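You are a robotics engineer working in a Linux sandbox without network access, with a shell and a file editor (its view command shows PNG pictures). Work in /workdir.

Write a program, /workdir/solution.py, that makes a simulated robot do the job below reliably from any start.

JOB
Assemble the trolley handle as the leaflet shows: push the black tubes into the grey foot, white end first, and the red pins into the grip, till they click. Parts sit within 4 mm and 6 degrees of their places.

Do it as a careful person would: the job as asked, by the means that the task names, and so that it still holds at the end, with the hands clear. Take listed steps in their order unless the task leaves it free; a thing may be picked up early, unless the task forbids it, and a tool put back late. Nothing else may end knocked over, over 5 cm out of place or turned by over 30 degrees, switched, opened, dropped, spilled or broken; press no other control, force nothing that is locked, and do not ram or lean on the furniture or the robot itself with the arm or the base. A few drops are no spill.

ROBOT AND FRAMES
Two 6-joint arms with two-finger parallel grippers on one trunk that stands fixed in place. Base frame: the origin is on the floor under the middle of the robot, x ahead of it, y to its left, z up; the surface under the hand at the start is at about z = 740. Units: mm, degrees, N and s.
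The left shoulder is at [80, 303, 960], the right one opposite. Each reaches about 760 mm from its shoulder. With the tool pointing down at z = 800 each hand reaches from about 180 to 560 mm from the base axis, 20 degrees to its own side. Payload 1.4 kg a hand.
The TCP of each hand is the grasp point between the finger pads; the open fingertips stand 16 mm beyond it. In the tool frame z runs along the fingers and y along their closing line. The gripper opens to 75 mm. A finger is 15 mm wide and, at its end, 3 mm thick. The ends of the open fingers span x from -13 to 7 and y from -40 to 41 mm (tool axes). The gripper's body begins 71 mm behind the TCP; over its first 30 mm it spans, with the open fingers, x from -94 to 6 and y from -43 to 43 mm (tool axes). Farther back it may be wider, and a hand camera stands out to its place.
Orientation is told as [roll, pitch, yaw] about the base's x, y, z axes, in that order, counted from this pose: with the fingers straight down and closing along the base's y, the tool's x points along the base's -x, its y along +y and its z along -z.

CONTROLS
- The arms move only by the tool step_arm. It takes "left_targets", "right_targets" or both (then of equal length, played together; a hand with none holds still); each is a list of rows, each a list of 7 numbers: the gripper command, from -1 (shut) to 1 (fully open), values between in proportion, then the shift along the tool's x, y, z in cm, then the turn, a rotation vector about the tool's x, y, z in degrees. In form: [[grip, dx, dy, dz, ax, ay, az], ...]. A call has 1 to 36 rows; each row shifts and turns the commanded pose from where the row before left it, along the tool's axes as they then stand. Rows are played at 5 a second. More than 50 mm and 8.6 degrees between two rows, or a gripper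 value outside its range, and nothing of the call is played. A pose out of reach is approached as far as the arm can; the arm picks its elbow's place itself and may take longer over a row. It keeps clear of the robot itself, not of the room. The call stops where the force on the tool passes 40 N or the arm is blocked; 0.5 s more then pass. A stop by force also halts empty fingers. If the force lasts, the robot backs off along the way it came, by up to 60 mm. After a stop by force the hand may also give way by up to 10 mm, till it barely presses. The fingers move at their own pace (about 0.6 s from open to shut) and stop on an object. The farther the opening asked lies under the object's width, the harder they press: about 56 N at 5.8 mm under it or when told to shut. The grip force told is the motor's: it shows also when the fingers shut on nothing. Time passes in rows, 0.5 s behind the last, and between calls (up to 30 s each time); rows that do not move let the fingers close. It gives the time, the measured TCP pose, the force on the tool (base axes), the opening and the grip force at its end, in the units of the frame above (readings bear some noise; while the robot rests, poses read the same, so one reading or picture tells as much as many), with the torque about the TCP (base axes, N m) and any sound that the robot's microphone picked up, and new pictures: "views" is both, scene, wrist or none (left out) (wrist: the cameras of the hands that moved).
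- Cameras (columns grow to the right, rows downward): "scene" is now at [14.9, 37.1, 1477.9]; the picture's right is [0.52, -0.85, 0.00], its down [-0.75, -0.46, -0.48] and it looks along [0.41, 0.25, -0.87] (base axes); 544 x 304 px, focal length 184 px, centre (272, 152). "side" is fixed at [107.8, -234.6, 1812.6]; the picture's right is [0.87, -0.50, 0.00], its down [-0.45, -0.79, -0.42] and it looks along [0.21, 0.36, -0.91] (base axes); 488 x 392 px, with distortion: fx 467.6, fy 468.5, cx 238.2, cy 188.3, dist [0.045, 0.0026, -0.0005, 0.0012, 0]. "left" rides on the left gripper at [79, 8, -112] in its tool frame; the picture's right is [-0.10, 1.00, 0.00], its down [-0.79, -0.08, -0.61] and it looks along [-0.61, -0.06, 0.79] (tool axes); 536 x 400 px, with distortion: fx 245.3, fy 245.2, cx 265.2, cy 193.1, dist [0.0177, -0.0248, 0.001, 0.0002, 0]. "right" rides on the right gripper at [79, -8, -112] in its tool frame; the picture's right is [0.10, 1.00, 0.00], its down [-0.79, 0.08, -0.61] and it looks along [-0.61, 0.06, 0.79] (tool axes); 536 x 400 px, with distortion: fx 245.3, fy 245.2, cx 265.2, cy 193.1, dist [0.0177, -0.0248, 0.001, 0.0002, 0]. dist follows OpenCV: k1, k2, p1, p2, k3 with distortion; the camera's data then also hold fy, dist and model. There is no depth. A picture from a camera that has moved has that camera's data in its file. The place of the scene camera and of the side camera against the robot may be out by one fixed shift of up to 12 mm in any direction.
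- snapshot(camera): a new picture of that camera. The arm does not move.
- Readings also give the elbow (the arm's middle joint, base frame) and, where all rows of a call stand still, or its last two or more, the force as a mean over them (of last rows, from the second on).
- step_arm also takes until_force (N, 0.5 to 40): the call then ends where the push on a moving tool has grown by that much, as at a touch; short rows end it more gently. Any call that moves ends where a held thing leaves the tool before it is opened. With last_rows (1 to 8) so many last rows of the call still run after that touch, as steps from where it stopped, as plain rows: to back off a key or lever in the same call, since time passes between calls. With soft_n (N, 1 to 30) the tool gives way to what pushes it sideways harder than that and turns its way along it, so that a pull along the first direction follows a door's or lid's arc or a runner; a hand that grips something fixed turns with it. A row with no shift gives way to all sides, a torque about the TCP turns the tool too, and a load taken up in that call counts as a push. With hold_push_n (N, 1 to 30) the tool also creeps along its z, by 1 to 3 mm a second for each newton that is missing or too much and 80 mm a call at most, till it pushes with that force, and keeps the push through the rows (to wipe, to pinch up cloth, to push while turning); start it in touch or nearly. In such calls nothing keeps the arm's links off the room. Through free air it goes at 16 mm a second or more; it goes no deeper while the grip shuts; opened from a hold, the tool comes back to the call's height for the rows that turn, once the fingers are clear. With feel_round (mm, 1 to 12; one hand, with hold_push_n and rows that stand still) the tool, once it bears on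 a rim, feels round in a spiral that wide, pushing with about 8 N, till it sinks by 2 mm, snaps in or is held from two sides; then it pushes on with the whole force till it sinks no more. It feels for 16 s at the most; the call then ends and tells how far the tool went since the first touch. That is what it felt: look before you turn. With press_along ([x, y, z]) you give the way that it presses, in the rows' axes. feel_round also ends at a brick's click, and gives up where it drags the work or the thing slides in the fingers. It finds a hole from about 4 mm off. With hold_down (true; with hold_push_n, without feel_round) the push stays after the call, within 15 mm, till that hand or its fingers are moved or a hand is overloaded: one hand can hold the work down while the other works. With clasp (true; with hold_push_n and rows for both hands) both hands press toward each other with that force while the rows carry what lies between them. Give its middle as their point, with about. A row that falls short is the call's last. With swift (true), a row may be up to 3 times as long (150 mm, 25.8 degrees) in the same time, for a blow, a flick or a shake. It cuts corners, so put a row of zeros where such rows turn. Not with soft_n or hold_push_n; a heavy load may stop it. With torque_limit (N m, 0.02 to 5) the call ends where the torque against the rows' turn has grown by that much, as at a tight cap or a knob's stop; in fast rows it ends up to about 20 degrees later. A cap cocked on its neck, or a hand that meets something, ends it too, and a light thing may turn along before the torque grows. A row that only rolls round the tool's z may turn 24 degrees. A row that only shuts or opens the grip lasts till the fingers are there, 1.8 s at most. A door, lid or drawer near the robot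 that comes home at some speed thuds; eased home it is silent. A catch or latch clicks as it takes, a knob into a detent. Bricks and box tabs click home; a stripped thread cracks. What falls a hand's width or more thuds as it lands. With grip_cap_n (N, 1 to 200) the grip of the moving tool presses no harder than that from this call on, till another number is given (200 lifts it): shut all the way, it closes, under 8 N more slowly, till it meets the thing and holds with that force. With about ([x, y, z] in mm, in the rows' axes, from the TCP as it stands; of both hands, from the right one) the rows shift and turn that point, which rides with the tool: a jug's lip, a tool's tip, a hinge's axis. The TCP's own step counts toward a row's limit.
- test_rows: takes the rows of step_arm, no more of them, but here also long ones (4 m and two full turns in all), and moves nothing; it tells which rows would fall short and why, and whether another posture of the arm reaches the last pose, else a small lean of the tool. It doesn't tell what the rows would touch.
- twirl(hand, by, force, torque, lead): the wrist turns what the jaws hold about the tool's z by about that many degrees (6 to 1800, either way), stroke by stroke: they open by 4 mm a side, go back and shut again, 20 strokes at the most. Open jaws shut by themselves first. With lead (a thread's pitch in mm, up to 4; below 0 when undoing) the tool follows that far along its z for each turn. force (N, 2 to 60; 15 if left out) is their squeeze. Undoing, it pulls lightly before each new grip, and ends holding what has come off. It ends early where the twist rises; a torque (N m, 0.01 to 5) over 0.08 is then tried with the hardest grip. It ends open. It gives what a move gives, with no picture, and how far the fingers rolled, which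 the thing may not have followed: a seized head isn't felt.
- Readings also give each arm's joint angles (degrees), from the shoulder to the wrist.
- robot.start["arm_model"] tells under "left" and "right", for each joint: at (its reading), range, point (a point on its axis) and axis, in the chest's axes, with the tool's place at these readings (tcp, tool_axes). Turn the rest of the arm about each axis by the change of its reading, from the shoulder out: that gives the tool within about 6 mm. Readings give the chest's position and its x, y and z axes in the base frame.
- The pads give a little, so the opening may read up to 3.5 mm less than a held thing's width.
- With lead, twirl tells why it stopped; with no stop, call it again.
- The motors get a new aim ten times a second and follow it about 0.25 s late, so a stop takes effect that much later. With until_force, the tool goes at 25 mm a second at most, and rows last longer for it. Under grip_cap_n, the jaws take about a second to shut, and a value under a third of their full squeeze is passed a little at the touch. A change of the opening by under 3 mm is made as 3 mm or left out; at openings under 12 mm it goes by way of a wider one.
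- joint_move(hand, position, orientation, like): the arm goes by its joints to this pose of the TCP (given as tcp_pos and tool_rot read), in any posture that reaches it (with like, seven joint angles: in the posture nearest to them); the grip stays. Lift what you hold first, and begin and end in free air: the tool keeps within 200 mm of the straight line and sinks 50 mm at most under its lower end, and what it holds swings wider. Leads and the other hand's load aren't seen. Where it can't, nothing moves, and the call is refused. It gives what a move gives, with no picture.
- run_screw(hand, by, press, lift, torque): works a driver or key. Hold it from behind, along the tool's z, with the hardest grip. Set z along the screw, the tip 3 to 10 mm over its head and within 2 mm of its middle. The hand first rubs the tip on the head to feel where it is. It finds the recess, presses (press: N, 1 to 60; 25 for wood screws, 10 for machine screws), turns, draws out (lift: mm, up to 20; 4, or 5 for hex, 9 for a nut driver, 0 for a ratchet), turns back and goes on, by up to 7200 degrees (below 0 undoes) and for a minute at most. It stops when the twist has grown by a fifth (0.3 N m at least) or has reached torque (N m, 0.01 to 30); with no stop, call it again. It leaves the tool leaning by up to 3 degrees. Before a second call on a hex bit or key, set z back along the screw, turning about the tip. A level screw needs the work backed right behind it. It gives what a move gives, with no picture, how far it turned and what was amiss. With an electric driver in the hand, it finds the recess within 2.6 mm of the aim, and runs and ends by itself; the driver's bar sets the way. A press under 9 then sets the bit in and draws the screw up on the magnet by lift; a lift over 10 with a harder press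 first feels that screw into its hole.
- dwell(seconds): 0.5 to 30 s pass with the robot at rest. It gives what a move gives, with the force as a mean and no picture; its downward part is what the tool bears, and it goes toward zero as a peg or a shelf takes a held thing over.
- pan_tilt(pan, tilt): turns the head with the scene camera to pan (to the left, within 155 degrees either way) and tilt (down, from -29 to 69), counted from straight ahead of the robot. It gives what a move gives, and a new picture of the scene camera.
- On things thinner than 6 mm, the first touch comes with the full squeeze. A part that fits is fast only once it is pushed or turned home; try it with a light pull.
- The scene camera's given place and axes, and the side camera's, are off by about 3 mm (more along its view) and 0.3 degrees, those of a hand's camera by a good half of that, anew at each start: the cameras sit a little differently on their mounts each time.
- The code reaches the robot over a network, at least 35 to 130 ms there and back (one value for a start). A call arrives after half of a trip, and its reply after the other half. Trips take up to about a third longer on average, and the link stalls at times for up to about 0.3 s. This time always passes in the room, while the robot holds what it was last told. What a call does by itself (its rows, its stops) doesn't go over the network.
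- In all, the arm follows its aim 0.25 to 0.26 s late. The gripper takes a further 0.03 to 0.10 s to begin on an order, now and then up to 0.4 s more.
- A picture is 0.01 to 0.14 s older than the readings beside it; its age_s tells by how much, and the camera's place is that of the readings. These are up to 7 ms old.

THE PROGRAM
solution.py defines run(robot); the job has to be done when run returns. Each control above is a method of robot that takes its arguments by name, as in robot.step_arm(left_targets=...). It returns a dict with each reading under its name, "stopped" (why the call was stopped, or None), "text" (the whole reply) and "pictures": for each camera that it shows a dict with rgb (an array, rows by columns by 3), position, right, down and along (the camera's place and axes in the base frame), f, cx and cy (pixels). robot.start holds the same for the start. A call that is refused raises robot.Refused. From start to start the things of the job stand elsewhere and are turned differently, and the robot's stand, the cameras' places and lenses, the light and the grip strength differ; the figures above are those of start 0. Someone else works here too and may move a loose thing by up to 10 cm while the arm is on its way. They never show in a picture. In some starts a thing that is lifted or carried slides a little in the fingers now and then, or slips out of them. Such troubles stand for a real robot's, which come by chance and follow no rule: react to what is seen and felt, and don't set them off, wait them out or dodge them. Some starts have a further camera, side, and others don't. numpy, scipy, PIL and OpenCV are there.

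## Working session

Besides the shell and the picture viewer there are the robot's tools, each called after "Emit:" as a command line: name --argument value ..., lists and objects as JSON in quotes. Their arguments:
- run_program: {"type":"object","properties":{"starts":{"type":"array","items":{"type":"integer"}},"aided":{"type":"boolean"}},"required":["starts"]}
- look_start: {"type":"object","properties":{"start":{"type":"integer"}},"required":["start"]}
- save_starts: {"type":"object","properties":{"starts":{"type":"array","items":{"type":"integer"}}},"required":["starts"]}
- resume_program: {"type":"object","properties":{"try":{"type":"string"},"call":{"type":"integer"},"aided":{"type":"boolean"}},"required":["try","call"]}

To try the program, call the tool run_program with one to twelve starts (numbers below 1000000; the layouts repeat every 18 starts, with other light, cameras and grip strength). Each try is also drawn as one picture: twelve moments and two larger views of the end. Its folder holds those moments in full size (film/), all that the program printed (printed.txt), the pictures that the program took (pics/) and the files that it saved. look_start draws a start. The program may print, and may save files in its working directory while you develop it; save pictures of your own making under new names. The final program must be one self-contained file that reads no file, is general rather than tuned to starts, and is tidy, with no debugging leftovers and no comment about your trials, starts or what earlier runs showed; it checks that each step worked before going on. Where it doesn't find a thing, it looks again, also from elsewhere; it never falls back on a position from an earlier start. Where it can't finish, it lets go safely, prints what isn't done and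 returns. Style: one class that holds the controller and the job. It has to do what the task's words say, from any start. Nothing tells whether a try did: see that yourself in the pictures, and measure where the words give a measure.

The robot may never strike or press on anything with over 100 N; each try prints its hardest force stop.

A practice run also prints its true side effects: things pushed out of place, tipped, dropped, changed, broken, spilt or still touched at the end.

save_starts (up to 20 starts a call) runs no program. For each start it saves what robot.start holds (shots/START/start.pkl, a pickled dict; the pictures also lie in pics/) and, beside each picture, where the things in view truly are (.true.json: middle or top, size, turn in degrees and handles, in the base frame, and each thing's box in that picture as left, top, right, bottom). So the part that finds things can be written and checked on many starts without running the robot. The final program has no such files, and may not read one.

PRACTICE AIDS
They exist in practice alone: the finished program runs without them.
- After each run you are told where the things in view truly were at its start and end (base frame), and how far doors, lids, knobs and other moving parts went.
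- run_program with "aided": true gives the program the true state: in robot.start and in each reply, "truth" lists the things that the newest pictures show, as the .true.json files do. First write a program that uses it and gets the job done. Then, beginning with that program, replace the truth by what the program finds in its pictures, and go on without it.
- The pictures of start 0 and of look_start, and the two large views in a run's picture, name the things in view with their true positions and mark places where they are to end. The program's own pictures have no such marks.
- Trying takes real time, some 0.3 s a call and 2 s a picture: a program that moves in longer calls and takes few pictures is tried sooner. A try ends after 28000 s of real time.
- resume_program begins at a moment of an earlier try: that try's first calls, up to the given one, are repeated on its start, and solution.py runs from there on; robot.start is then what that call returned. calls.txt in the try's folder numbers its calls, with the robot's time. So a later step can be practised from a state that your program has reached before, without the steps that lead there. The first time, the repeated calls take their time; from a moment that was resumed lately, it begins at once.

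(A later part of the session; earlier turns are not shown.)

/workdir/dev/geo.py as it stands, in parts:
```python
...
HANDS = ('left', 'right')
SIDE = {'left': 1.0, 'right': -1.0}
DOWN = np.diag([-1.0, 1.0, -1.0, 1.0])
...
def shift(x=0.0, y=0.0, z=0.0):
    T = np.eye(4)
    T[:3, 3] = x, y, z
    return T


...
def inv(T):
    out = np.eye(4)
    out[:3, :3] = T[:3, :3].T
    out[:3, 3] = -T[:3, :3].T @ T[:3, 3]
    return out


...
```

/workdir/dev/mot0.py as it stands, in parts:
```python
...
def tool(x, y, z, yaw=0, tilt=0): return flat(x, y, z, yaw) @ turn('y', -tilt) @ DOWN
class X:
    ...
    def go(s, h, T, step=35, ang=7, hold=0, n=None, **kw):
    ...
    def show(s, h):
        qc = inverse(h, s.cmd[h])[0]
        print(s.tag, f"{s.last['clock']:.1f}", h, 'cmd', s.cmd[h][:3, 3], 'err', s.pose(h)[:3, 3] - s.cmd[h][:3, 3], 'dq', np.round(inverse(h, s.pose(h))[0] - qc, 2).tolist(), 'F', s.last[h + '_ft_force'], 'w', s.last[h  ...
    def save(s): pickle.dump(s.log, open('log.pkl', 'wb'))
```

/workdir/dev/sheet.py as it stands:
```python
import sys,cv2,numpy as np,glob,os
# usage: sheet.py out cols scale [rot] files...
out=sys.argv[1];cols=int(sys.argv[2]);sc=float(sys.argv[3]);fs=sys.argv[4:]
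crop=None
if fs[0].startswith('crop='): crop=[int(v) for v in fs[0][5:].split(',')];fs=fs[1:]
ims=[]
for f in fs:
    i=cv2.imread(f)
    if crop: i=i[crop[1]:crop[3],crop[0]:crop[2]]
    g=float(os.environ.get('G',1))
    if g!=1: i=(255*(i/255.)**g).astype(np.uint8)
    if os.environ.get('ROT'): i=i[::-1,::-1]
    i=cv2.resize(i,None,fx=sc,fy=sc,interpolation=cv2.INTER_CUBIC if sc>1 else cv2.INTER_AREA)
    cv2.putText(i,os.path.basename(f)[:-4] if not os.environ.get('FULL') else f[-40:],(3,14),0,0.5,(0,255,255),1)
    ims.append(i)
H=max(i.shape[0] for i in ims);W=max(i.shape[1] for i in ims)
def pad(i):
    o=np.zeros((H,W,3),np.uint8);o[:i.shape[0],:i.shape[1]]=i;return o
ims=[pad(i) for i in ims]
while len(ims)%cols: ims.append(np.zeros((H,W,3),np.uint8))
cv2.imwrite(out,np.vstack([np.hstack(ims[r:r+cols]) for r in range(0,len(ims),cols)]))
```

View /workdir/tmp/a.png

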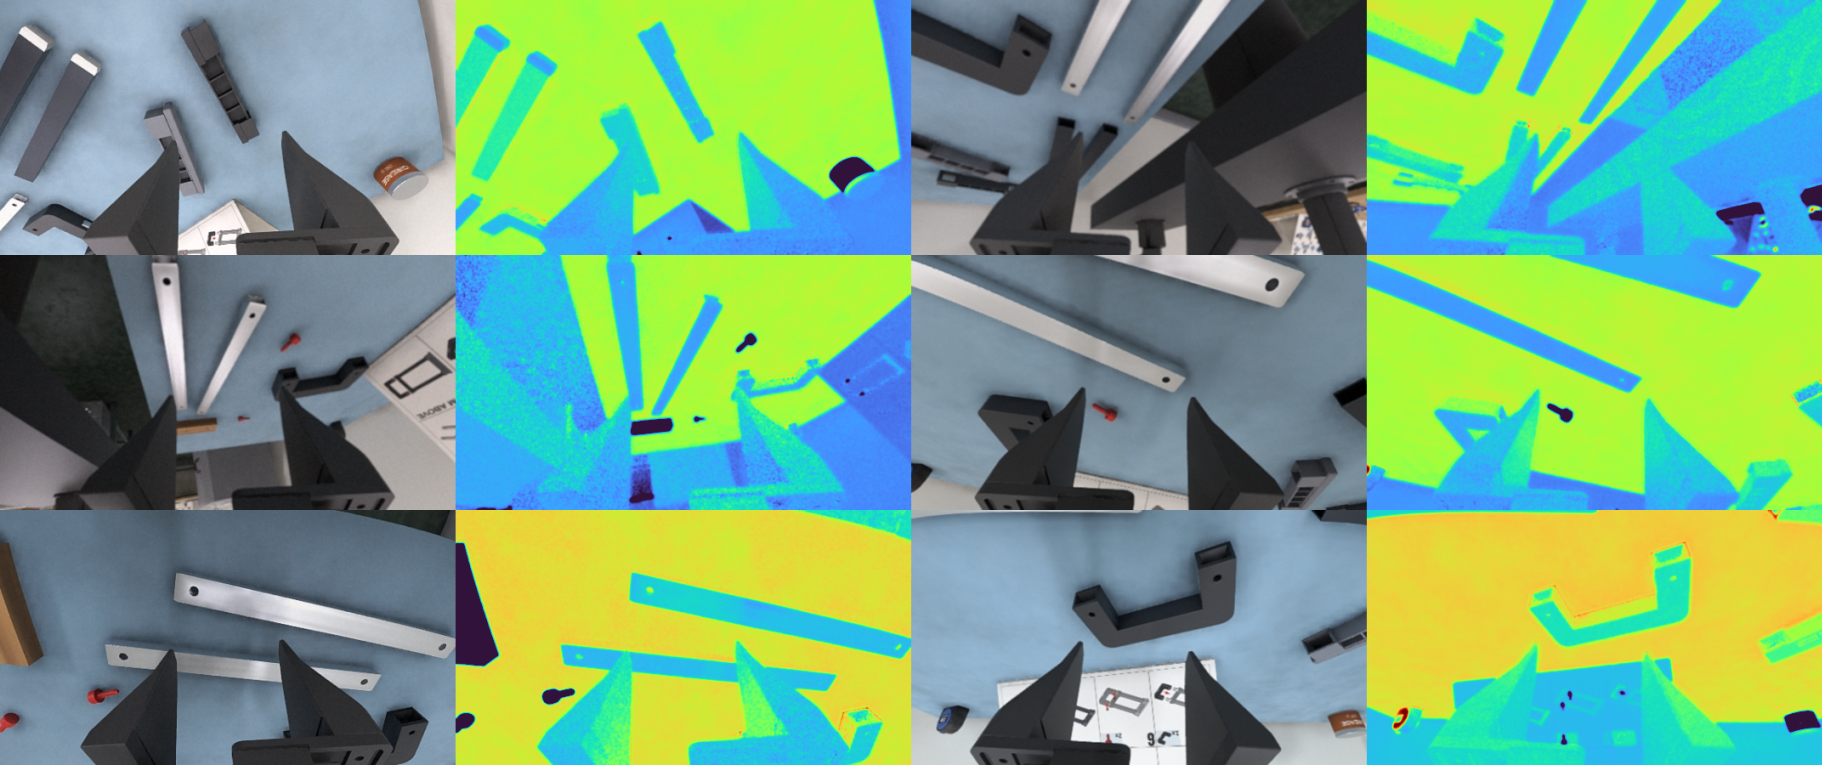

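```bash
cd /workdir; cat dev/geo.py dev/mot0.py - > solution.py <<'E'
def run(robot):
    x = X(robot)
    x.tag = 'own'
    x.go('left', tool(330, 330, 900)); x.go('right', tool(330, -330, 900))
    for h in HANDS:
        x.go(h, tool(330, 330 * SIDE[h], 900, 0, 60))
        for g in (1, 0, -1): x.go(h, x.cmd[h], grip=g, hold=4, views='wrist')
        x.go(h, tool(330, 330 * SIDE[h], 900, 0, 0), grip=0)
    x.tag = 'other'
    for yaw, z in ((0, 830), (90, 830), (135, 830), (-60, 830), (0, 770), (90, 770)):
        x.go('right', tool(330, -130, z, yaw))
        x.go('left', tool(330, 50, 850 if z > 800 else 900, -90, 45), grip=1, views='wrist')
    x.go('left', tool(330, 330, 900)); x.go('right', tool(330, -130, 830))
    x.tag = 'press'
    h = 'right'
    x.go(h, tool(400, -400, 830), grip=-1)
    x.go(h, tool(400, -400, 775), views='wrist'); x.show(h)
    for z in (765, 760, 755, 750, 745, 740, 735, 730, 725, 720, 710, 700):
        r = x.go(h, tool(400, -400, z), hold=2, views='wrist' if z in (755, 740, 720) else 'none'); x.show(h)
        if r['stopped']: break
    x.go(h, tool(400, -400, 800))
    x.save()
E
```

```text
(no output)
```

Emit:
run_program --starts '[0]' --aided true

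```text
start 0: the program ran to its end; ended at 76 s after 41 calls; force stops 0; side effects: none; picture: runs/007_start0/film.png
truly, at the start (base frame, mm): handle foot middle [447.0, 342.0, 753.0], turned -30.0 degrees; guide bezel middle [420.0, 470.0, 753.0], turned -15.0 degrees; inner tube middle [224.0, -28.0, 747.0], turned 4.0 degrees; inner tube middle [300.0, -51.0, 747.0], turned -4.0 degrees; hand grip middle [427.0, 50.0, 753.0], turned 79.0 degrees; outer tube middle [232.0, 252.0, 749.0], turned -1.0 degrees; outer tube middle [289.0, 264.0, 749.0], turned 4.0 degrees; lock pin middle [417.0, -194.0, 748.0], turned -60.0 degrees; lock pin middle [506.0, -32.0, 748.0], turned -4.0 degrees; pin block middle [278.0, -315.0, 750.0], turned -90.0 degrees
truly, at the end (base frame, mm): handle foot middle [447.0, 342.0, 753.0], turned -30.0 degrees; guide bezel middle [420.0, 470.0, 753.0], turned -15.0 degrees; inner tube middle [224.0, -28.0, 747.0], turned 4.0 degrees; inner tube middle [300.0, -51.0, 747.0], turned -4.0 degrees; hand grip middle [427.0, 50.0, 753.0], turned 79.0 degrees; outer tube middle [232.0, 252.0, 749.0], turned -1.0 degrees; outer tube middle [289.0, 264.0, 749.0], turned 4.0 degrees; lock pin middle [417.0, -194.0, 748.0], turned -60.0 degrees; lock pin middle [506.0, -32.0, 748.0], turned -4.0 degrees; pin block middle [278.0, -315.0, 750.0], turned -90.0 degrees; tape measure middle [790.0, -450.0, 773.0], turned -65.0 degrees; leaflet middle [702.0, 114.0, 873.0], turned -91.0 degrees
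press 60.4 right cmd [ 400. -400.  775.] err [ 2.9 -2.6  4.5] dq [-0.01, -0.49, -0.45, 0.26, 0.65, 0.19] F [0.5, 0.0, 0.6] w 0.0 
press 61.6 right cmd [ 400. -400.  765.] err [ 3.3 -3.1  4.5] dq [-0.04, -0.35, -0.7, 0.46, 0.67, 0.06] F [0.0, 0.2, -0.1] w 0.0 
press 62.8 right cmd [ 400. -400.  760.] err [ 2.9 -2.8  5.3] dq [-0.02, -0.63, -0.43, 0.37, 0.65, 0.08] F [0.2, -0.1, 0.8] w 0.0 
press 63.9 right cmd [ 400. -400.  755.] err [ 3.5 -3.   4.6] dq [-0.03, -0.45, -0.58, 0.35, 0.65, 0.07] F [0.3, -0.2, 0.7] w 0.0 
press 65.1 right cmd [ 400. -400.  750.] err [ 3.4 -2.8  5.8] dq [-0.01, -0.65, -0.55, 0.52, 0.65, 0.09] F [0.7, -0.4, 3.6] w 0.0 
press 66.3 right cmd [ 400. -400.  745.] err [ 3.4 -2.9 10.6] dq [-0.02, -1.32, -0.67, 1.3, 0.65, 0.08] F [0.2, -0.2, 5.5] w 0.0 
press 67.5 right cmd [ 400. -400.  740.] err [ 3.4 -2.9 15.4] dq [-0.02, -2.0, -0.77, 2.08, 0.65, 0.08] F [0.4, 0.2, 8.7] w 0.0 
press 68.7 right cmd [ 400. -400.  735.] err [ 3.3 -3.3 20.1] dq [-0.08, -2.68, -0.84, 2.83, 0.65, 0.02] F [-2.3, 0.3, 10.4] w 0.0 
press 69.9 right cmd [ 400. -400.  730.] err [ 3.3 -3.3 25. ] dq [-0.08, -3.4, -0.89, 3.6, 0.65, 0.02] F [-1.5, 1.2, 12.6] w 0.0 
press 71.1 right cmd [ 400. -400.  725.] err [ 3.4 -3.1 29.7] dq [-0.07, -3.92, -1.22, 4.68, 0.6, 0.03] F [-1.9, 1.3, 15.5] w 0.0 
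press 72.3 right cmd [ 400. -400.  720.] err [ 3.4 -3.5 34.6] dq [-0.07, -4.58, -1.36, 5.55, 0.72, 0.03] F [-2.8, 1.3, 18.1] w 0.0 
press 73.5 right cmd [ 400. -400.  710.] err [ 3.5 -3.7 44.2] dq [-0.09, -5.7, -1.92, 7.64, 0.73, 0.0] F [-3.7, 1.8, 24.0] w 0.0 
press 74.7 right cmd [ 400. -400.  700.] err [ 3.5 -3.3 53.7] dq [-0.05, -6.97, -2.18, 9.48, 0.71, 0.05] F [-2.8, 1.9, 29.3] w 0.0
```

```bash
cd /workdir; P=runs/007_start0/pics; L=($(ls $P/*_left.png)); R=($(ls $P/*_right.png)); G=0.55 python3 dev/sheet.py tmp/a.png 3 1.15 ${L[@]:1:9}; echo ${L[@]} ${R[@]}
```

```text
runs/007_start0/pics/000_left.png runs/007_start0/pics/005_left.png runs/007_start0/pics/006_left.png runs/007_start0/pics/007_left.png runs/007_start0/pics/018_left.png runs/007_start0/pics/021_left.png runs/007_start0/pics/024_left.png runs/007_start0/pics/027_left.png runs/007_start0/pics/029_left.png runs/007_start0/pics/032_left.png runs/007_start0/pics/000_right.png runs/007_start0/pics/012_right.png runs/007_start0/pics/013_right.png runs/007_start0/pics/014_right.png runs/007_start0/pics/037_right.png runs/007_start0/pics/041_right.png runs/007_start0/pics/044_right.png runs/007_start0/pics/049_right.png
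```

View /workdir/tmp/a.png

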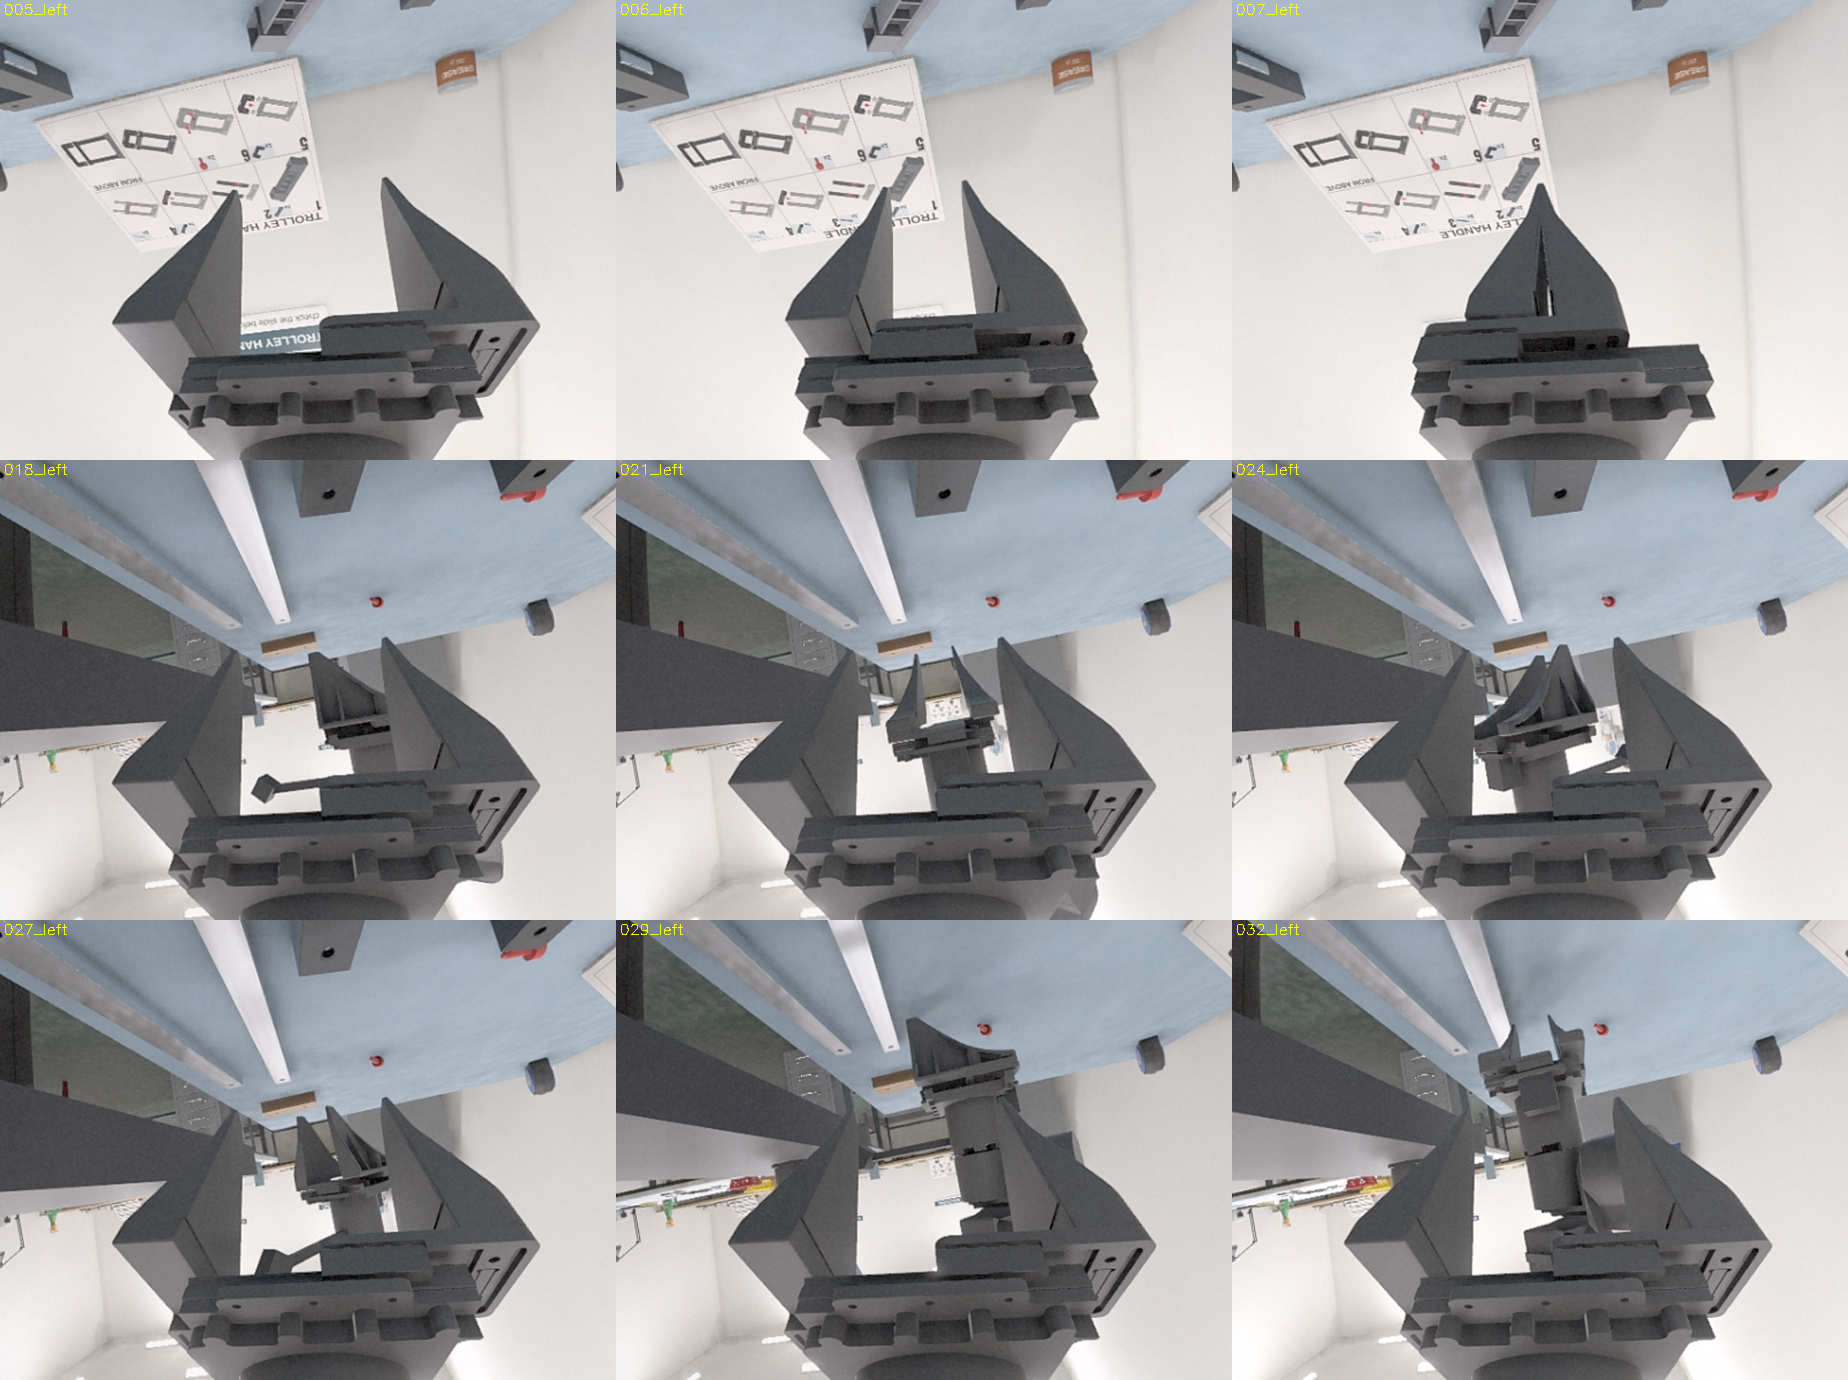

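```bash
cd /workdir; python3 - <<'E'
import cv2,numpy as np
P='runs/007_start0/pics/'
def c(f,x0,y0,x1,y1,s,g=0.55,grid=20):
    i=cv2.imread(P+f)[y0:y1,x0:x1]
    i=(255*(i/255.)**g).astype(np.uint8)
    i=cv2.resize(i,None,fx=s,fy=s,interpolation=cv2.INTER_CUBIC)
    for x in range((x0//grid+1)*grid,x1,grid):
        cv2.putText(i,str(x),(int((x-x0)*s)-10,10),0,0.35,(0,0,255),1)
        for y in range((y0//grid+1)*grid,y1,grid): cv2.circle(i,(int((x-x0)*s),int((y-y0)*s)),1,(0,0,255),-1)
    for y in range((y0//grid+1)*grid,y1,grid): cv2.putText(i,str(y),(0,int((y-y0)*s)+3),0,0.35,(0,0,255),1)
    return i
a=c('005_left.png',90,140,480,380,3);b=c('006_left.png',90,140,480,380,3)
d=c('029_left.png',230,70,390,310,3);e=c('018_left.png',200,140,360,380,3)
cv2.imwrite('tmp/a.png',np.vstack([np.hstack([a,d]),np.hstack([b,e])]))
E
```

```text
(no output)
```

View /workdir/tmp/a.png

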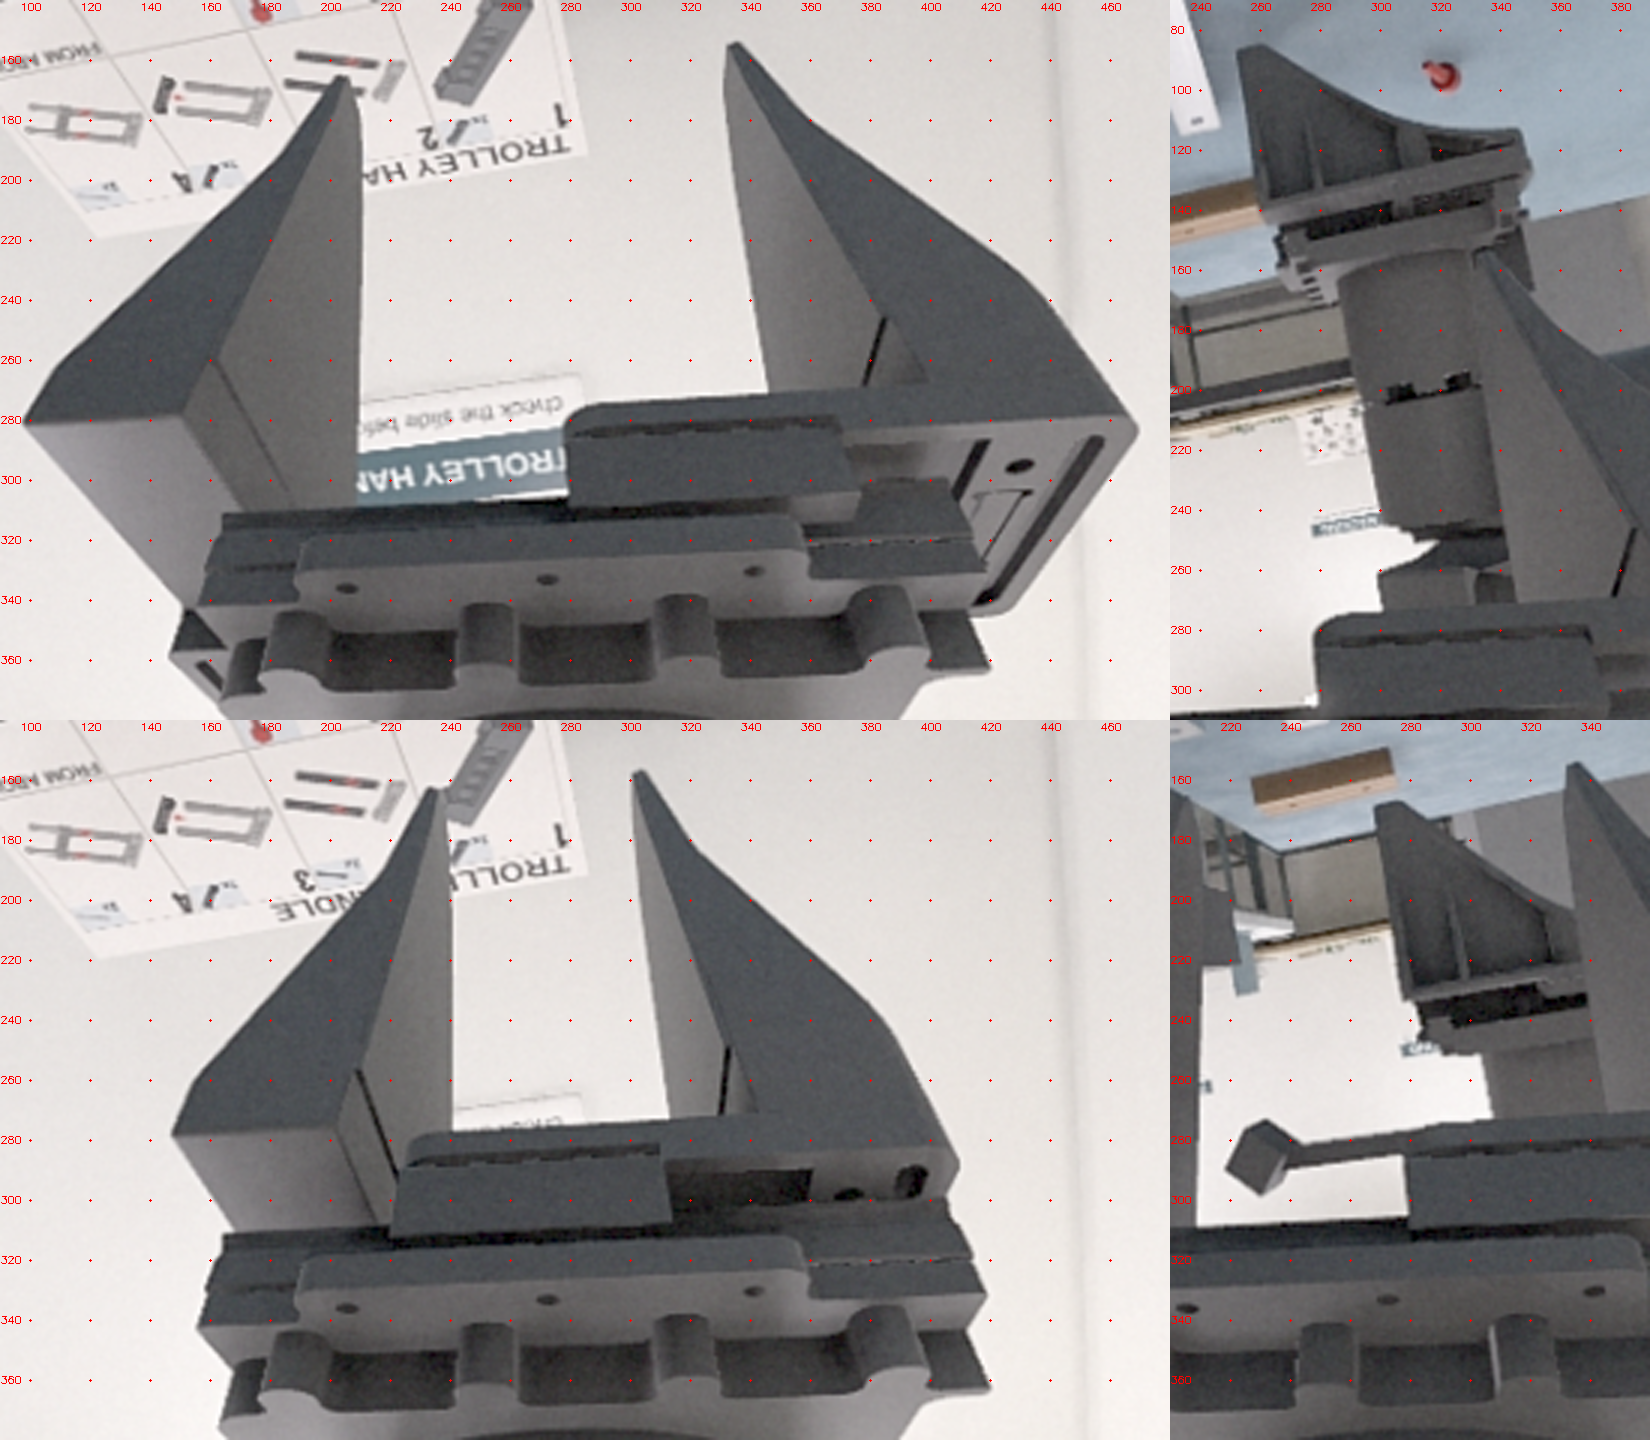

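```bash
cd /workdir; cat dev/geo.py dev/mot0.py - > tmp/t.py <<'E'
L=pickle.load(open('runs/007_start0/log.pkl','rb'))
V=[l for l in L if l['tag']=='own' and 'left' in l['pictures']]
l=V[0];c=l['pictures']['left']
T=shift(*l['left_tcp_pos']);T[:3,:3]=Rotation.from_euler('xyz',l['left_tool_rot'],degrees=True).as_matrix();T=T@DOWN
C=shift(*c['position']);C[:3,:3]=np.c_[c['right'],c['down'],c['along']];M=inv(T)@C
print(M, [v['left_gripper_width'] for v in V])
def ray(u):
    n=cv2.undistortPoints(np.array([[u]],float),np.array([[c['f'],0,c['cx']],[0,c['fy'],c['cy']],[0,0,1]]),c['dist']).ravel()
    return M[:3,:3]@np.r_[n,1]
def tri(a,b,s):
    A=np.c_[ray(a),-ray(b)];t=np.linalg.lstsq(A,np.array([0,s*18.75,0]),rcond=None)[0]
    return M[:3,3]+ray(a)*t[0]
for n,a,b,s in [('tip',(204,165),(234.5,162.5),-1),('bo',(98,281),(147,278),-1),('bi',(150,278),(201,276),-1),('bend',(109,261),(154,260),-1),('pad',(162,261),(208,257),-1),('tip',(335,154),(303,157),1),('bo',(469,283),(410,289),1),('car',(278,280),(225,283),1),('bend',(432,233),(383,238),1),('bend2',(360,181),(323,183),1),('carlow',(280,309),(220,312),1)]: print(n,tri(a,b,s))
for u in [(206,166),(209,175),(210,185),(210.5,230),(209,305),(185,215),(162,261)]:
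    r=ray(u);print(u,M[:3,3]+r*(-37.5-M[1,3])/r[1])
for u in [(333,155),(331,170),(334,195),(340,240),(346,270),(360,205),(385,245)]:
    r=ray(u);print(u,M[:3,3]+r*(37.5-M[1,3])/r[1])
E
python3 tmp/t.py
```

```text
[[  -0.1   -0.8   -0.6   78.7]
 [   1.    -0.1   -0.1    8. ]
 [  -0.    -0.6    0.8 -112.8]
 [   0.     0.     0.     1. ]] [75.0, 38.1, 0.0]
tip [  4.8 -36.5  15.6]
bo [  4.  -61.2 -61. ]
bi [  4.7 -40.9 -61.5]
bend [  3.2 -62.4 -51.4]
pad [  1.3 -41.1 -51.6]
tip [ 4.6 42.1 15.6]
bo [  2.   66.  -68.5]
car [  2.1   5.  -63.6]
bend [  1.8  65.6 -46.7]
bend2 [ 1.9 49.4 -9.3]
carlow [  4.    5.3 -74.8]
(206, 166) [  0.6 -37.5  21.5]
(209, 175) [ -6.8 -37.5  22.3]
(210, 185) [-12.4 -37.5  18.6]
(210.5, 230) [-31.1 -37.5  -4.2]
(209, 305) [-54.8 -37.5 -40.4]
(185, 215) [  3.3 -37.5 -27.2]
(162, 261) [  6.9 -37.5 -56. ]
(333, 155) [11.9 37.5  2. ]
(331, 170) [ 1.5 37.5  3.7]
(334, 195) [-8.  37.5 -6.9]
(340, 240) [-23.2  37.5 -25.9]
(346, 270) [-29.   37.5 -40.1]
(360, 205) [ 15.6  37.5 -42.9]
(385, 245) [ 19.3  37.5 -65.1]
```

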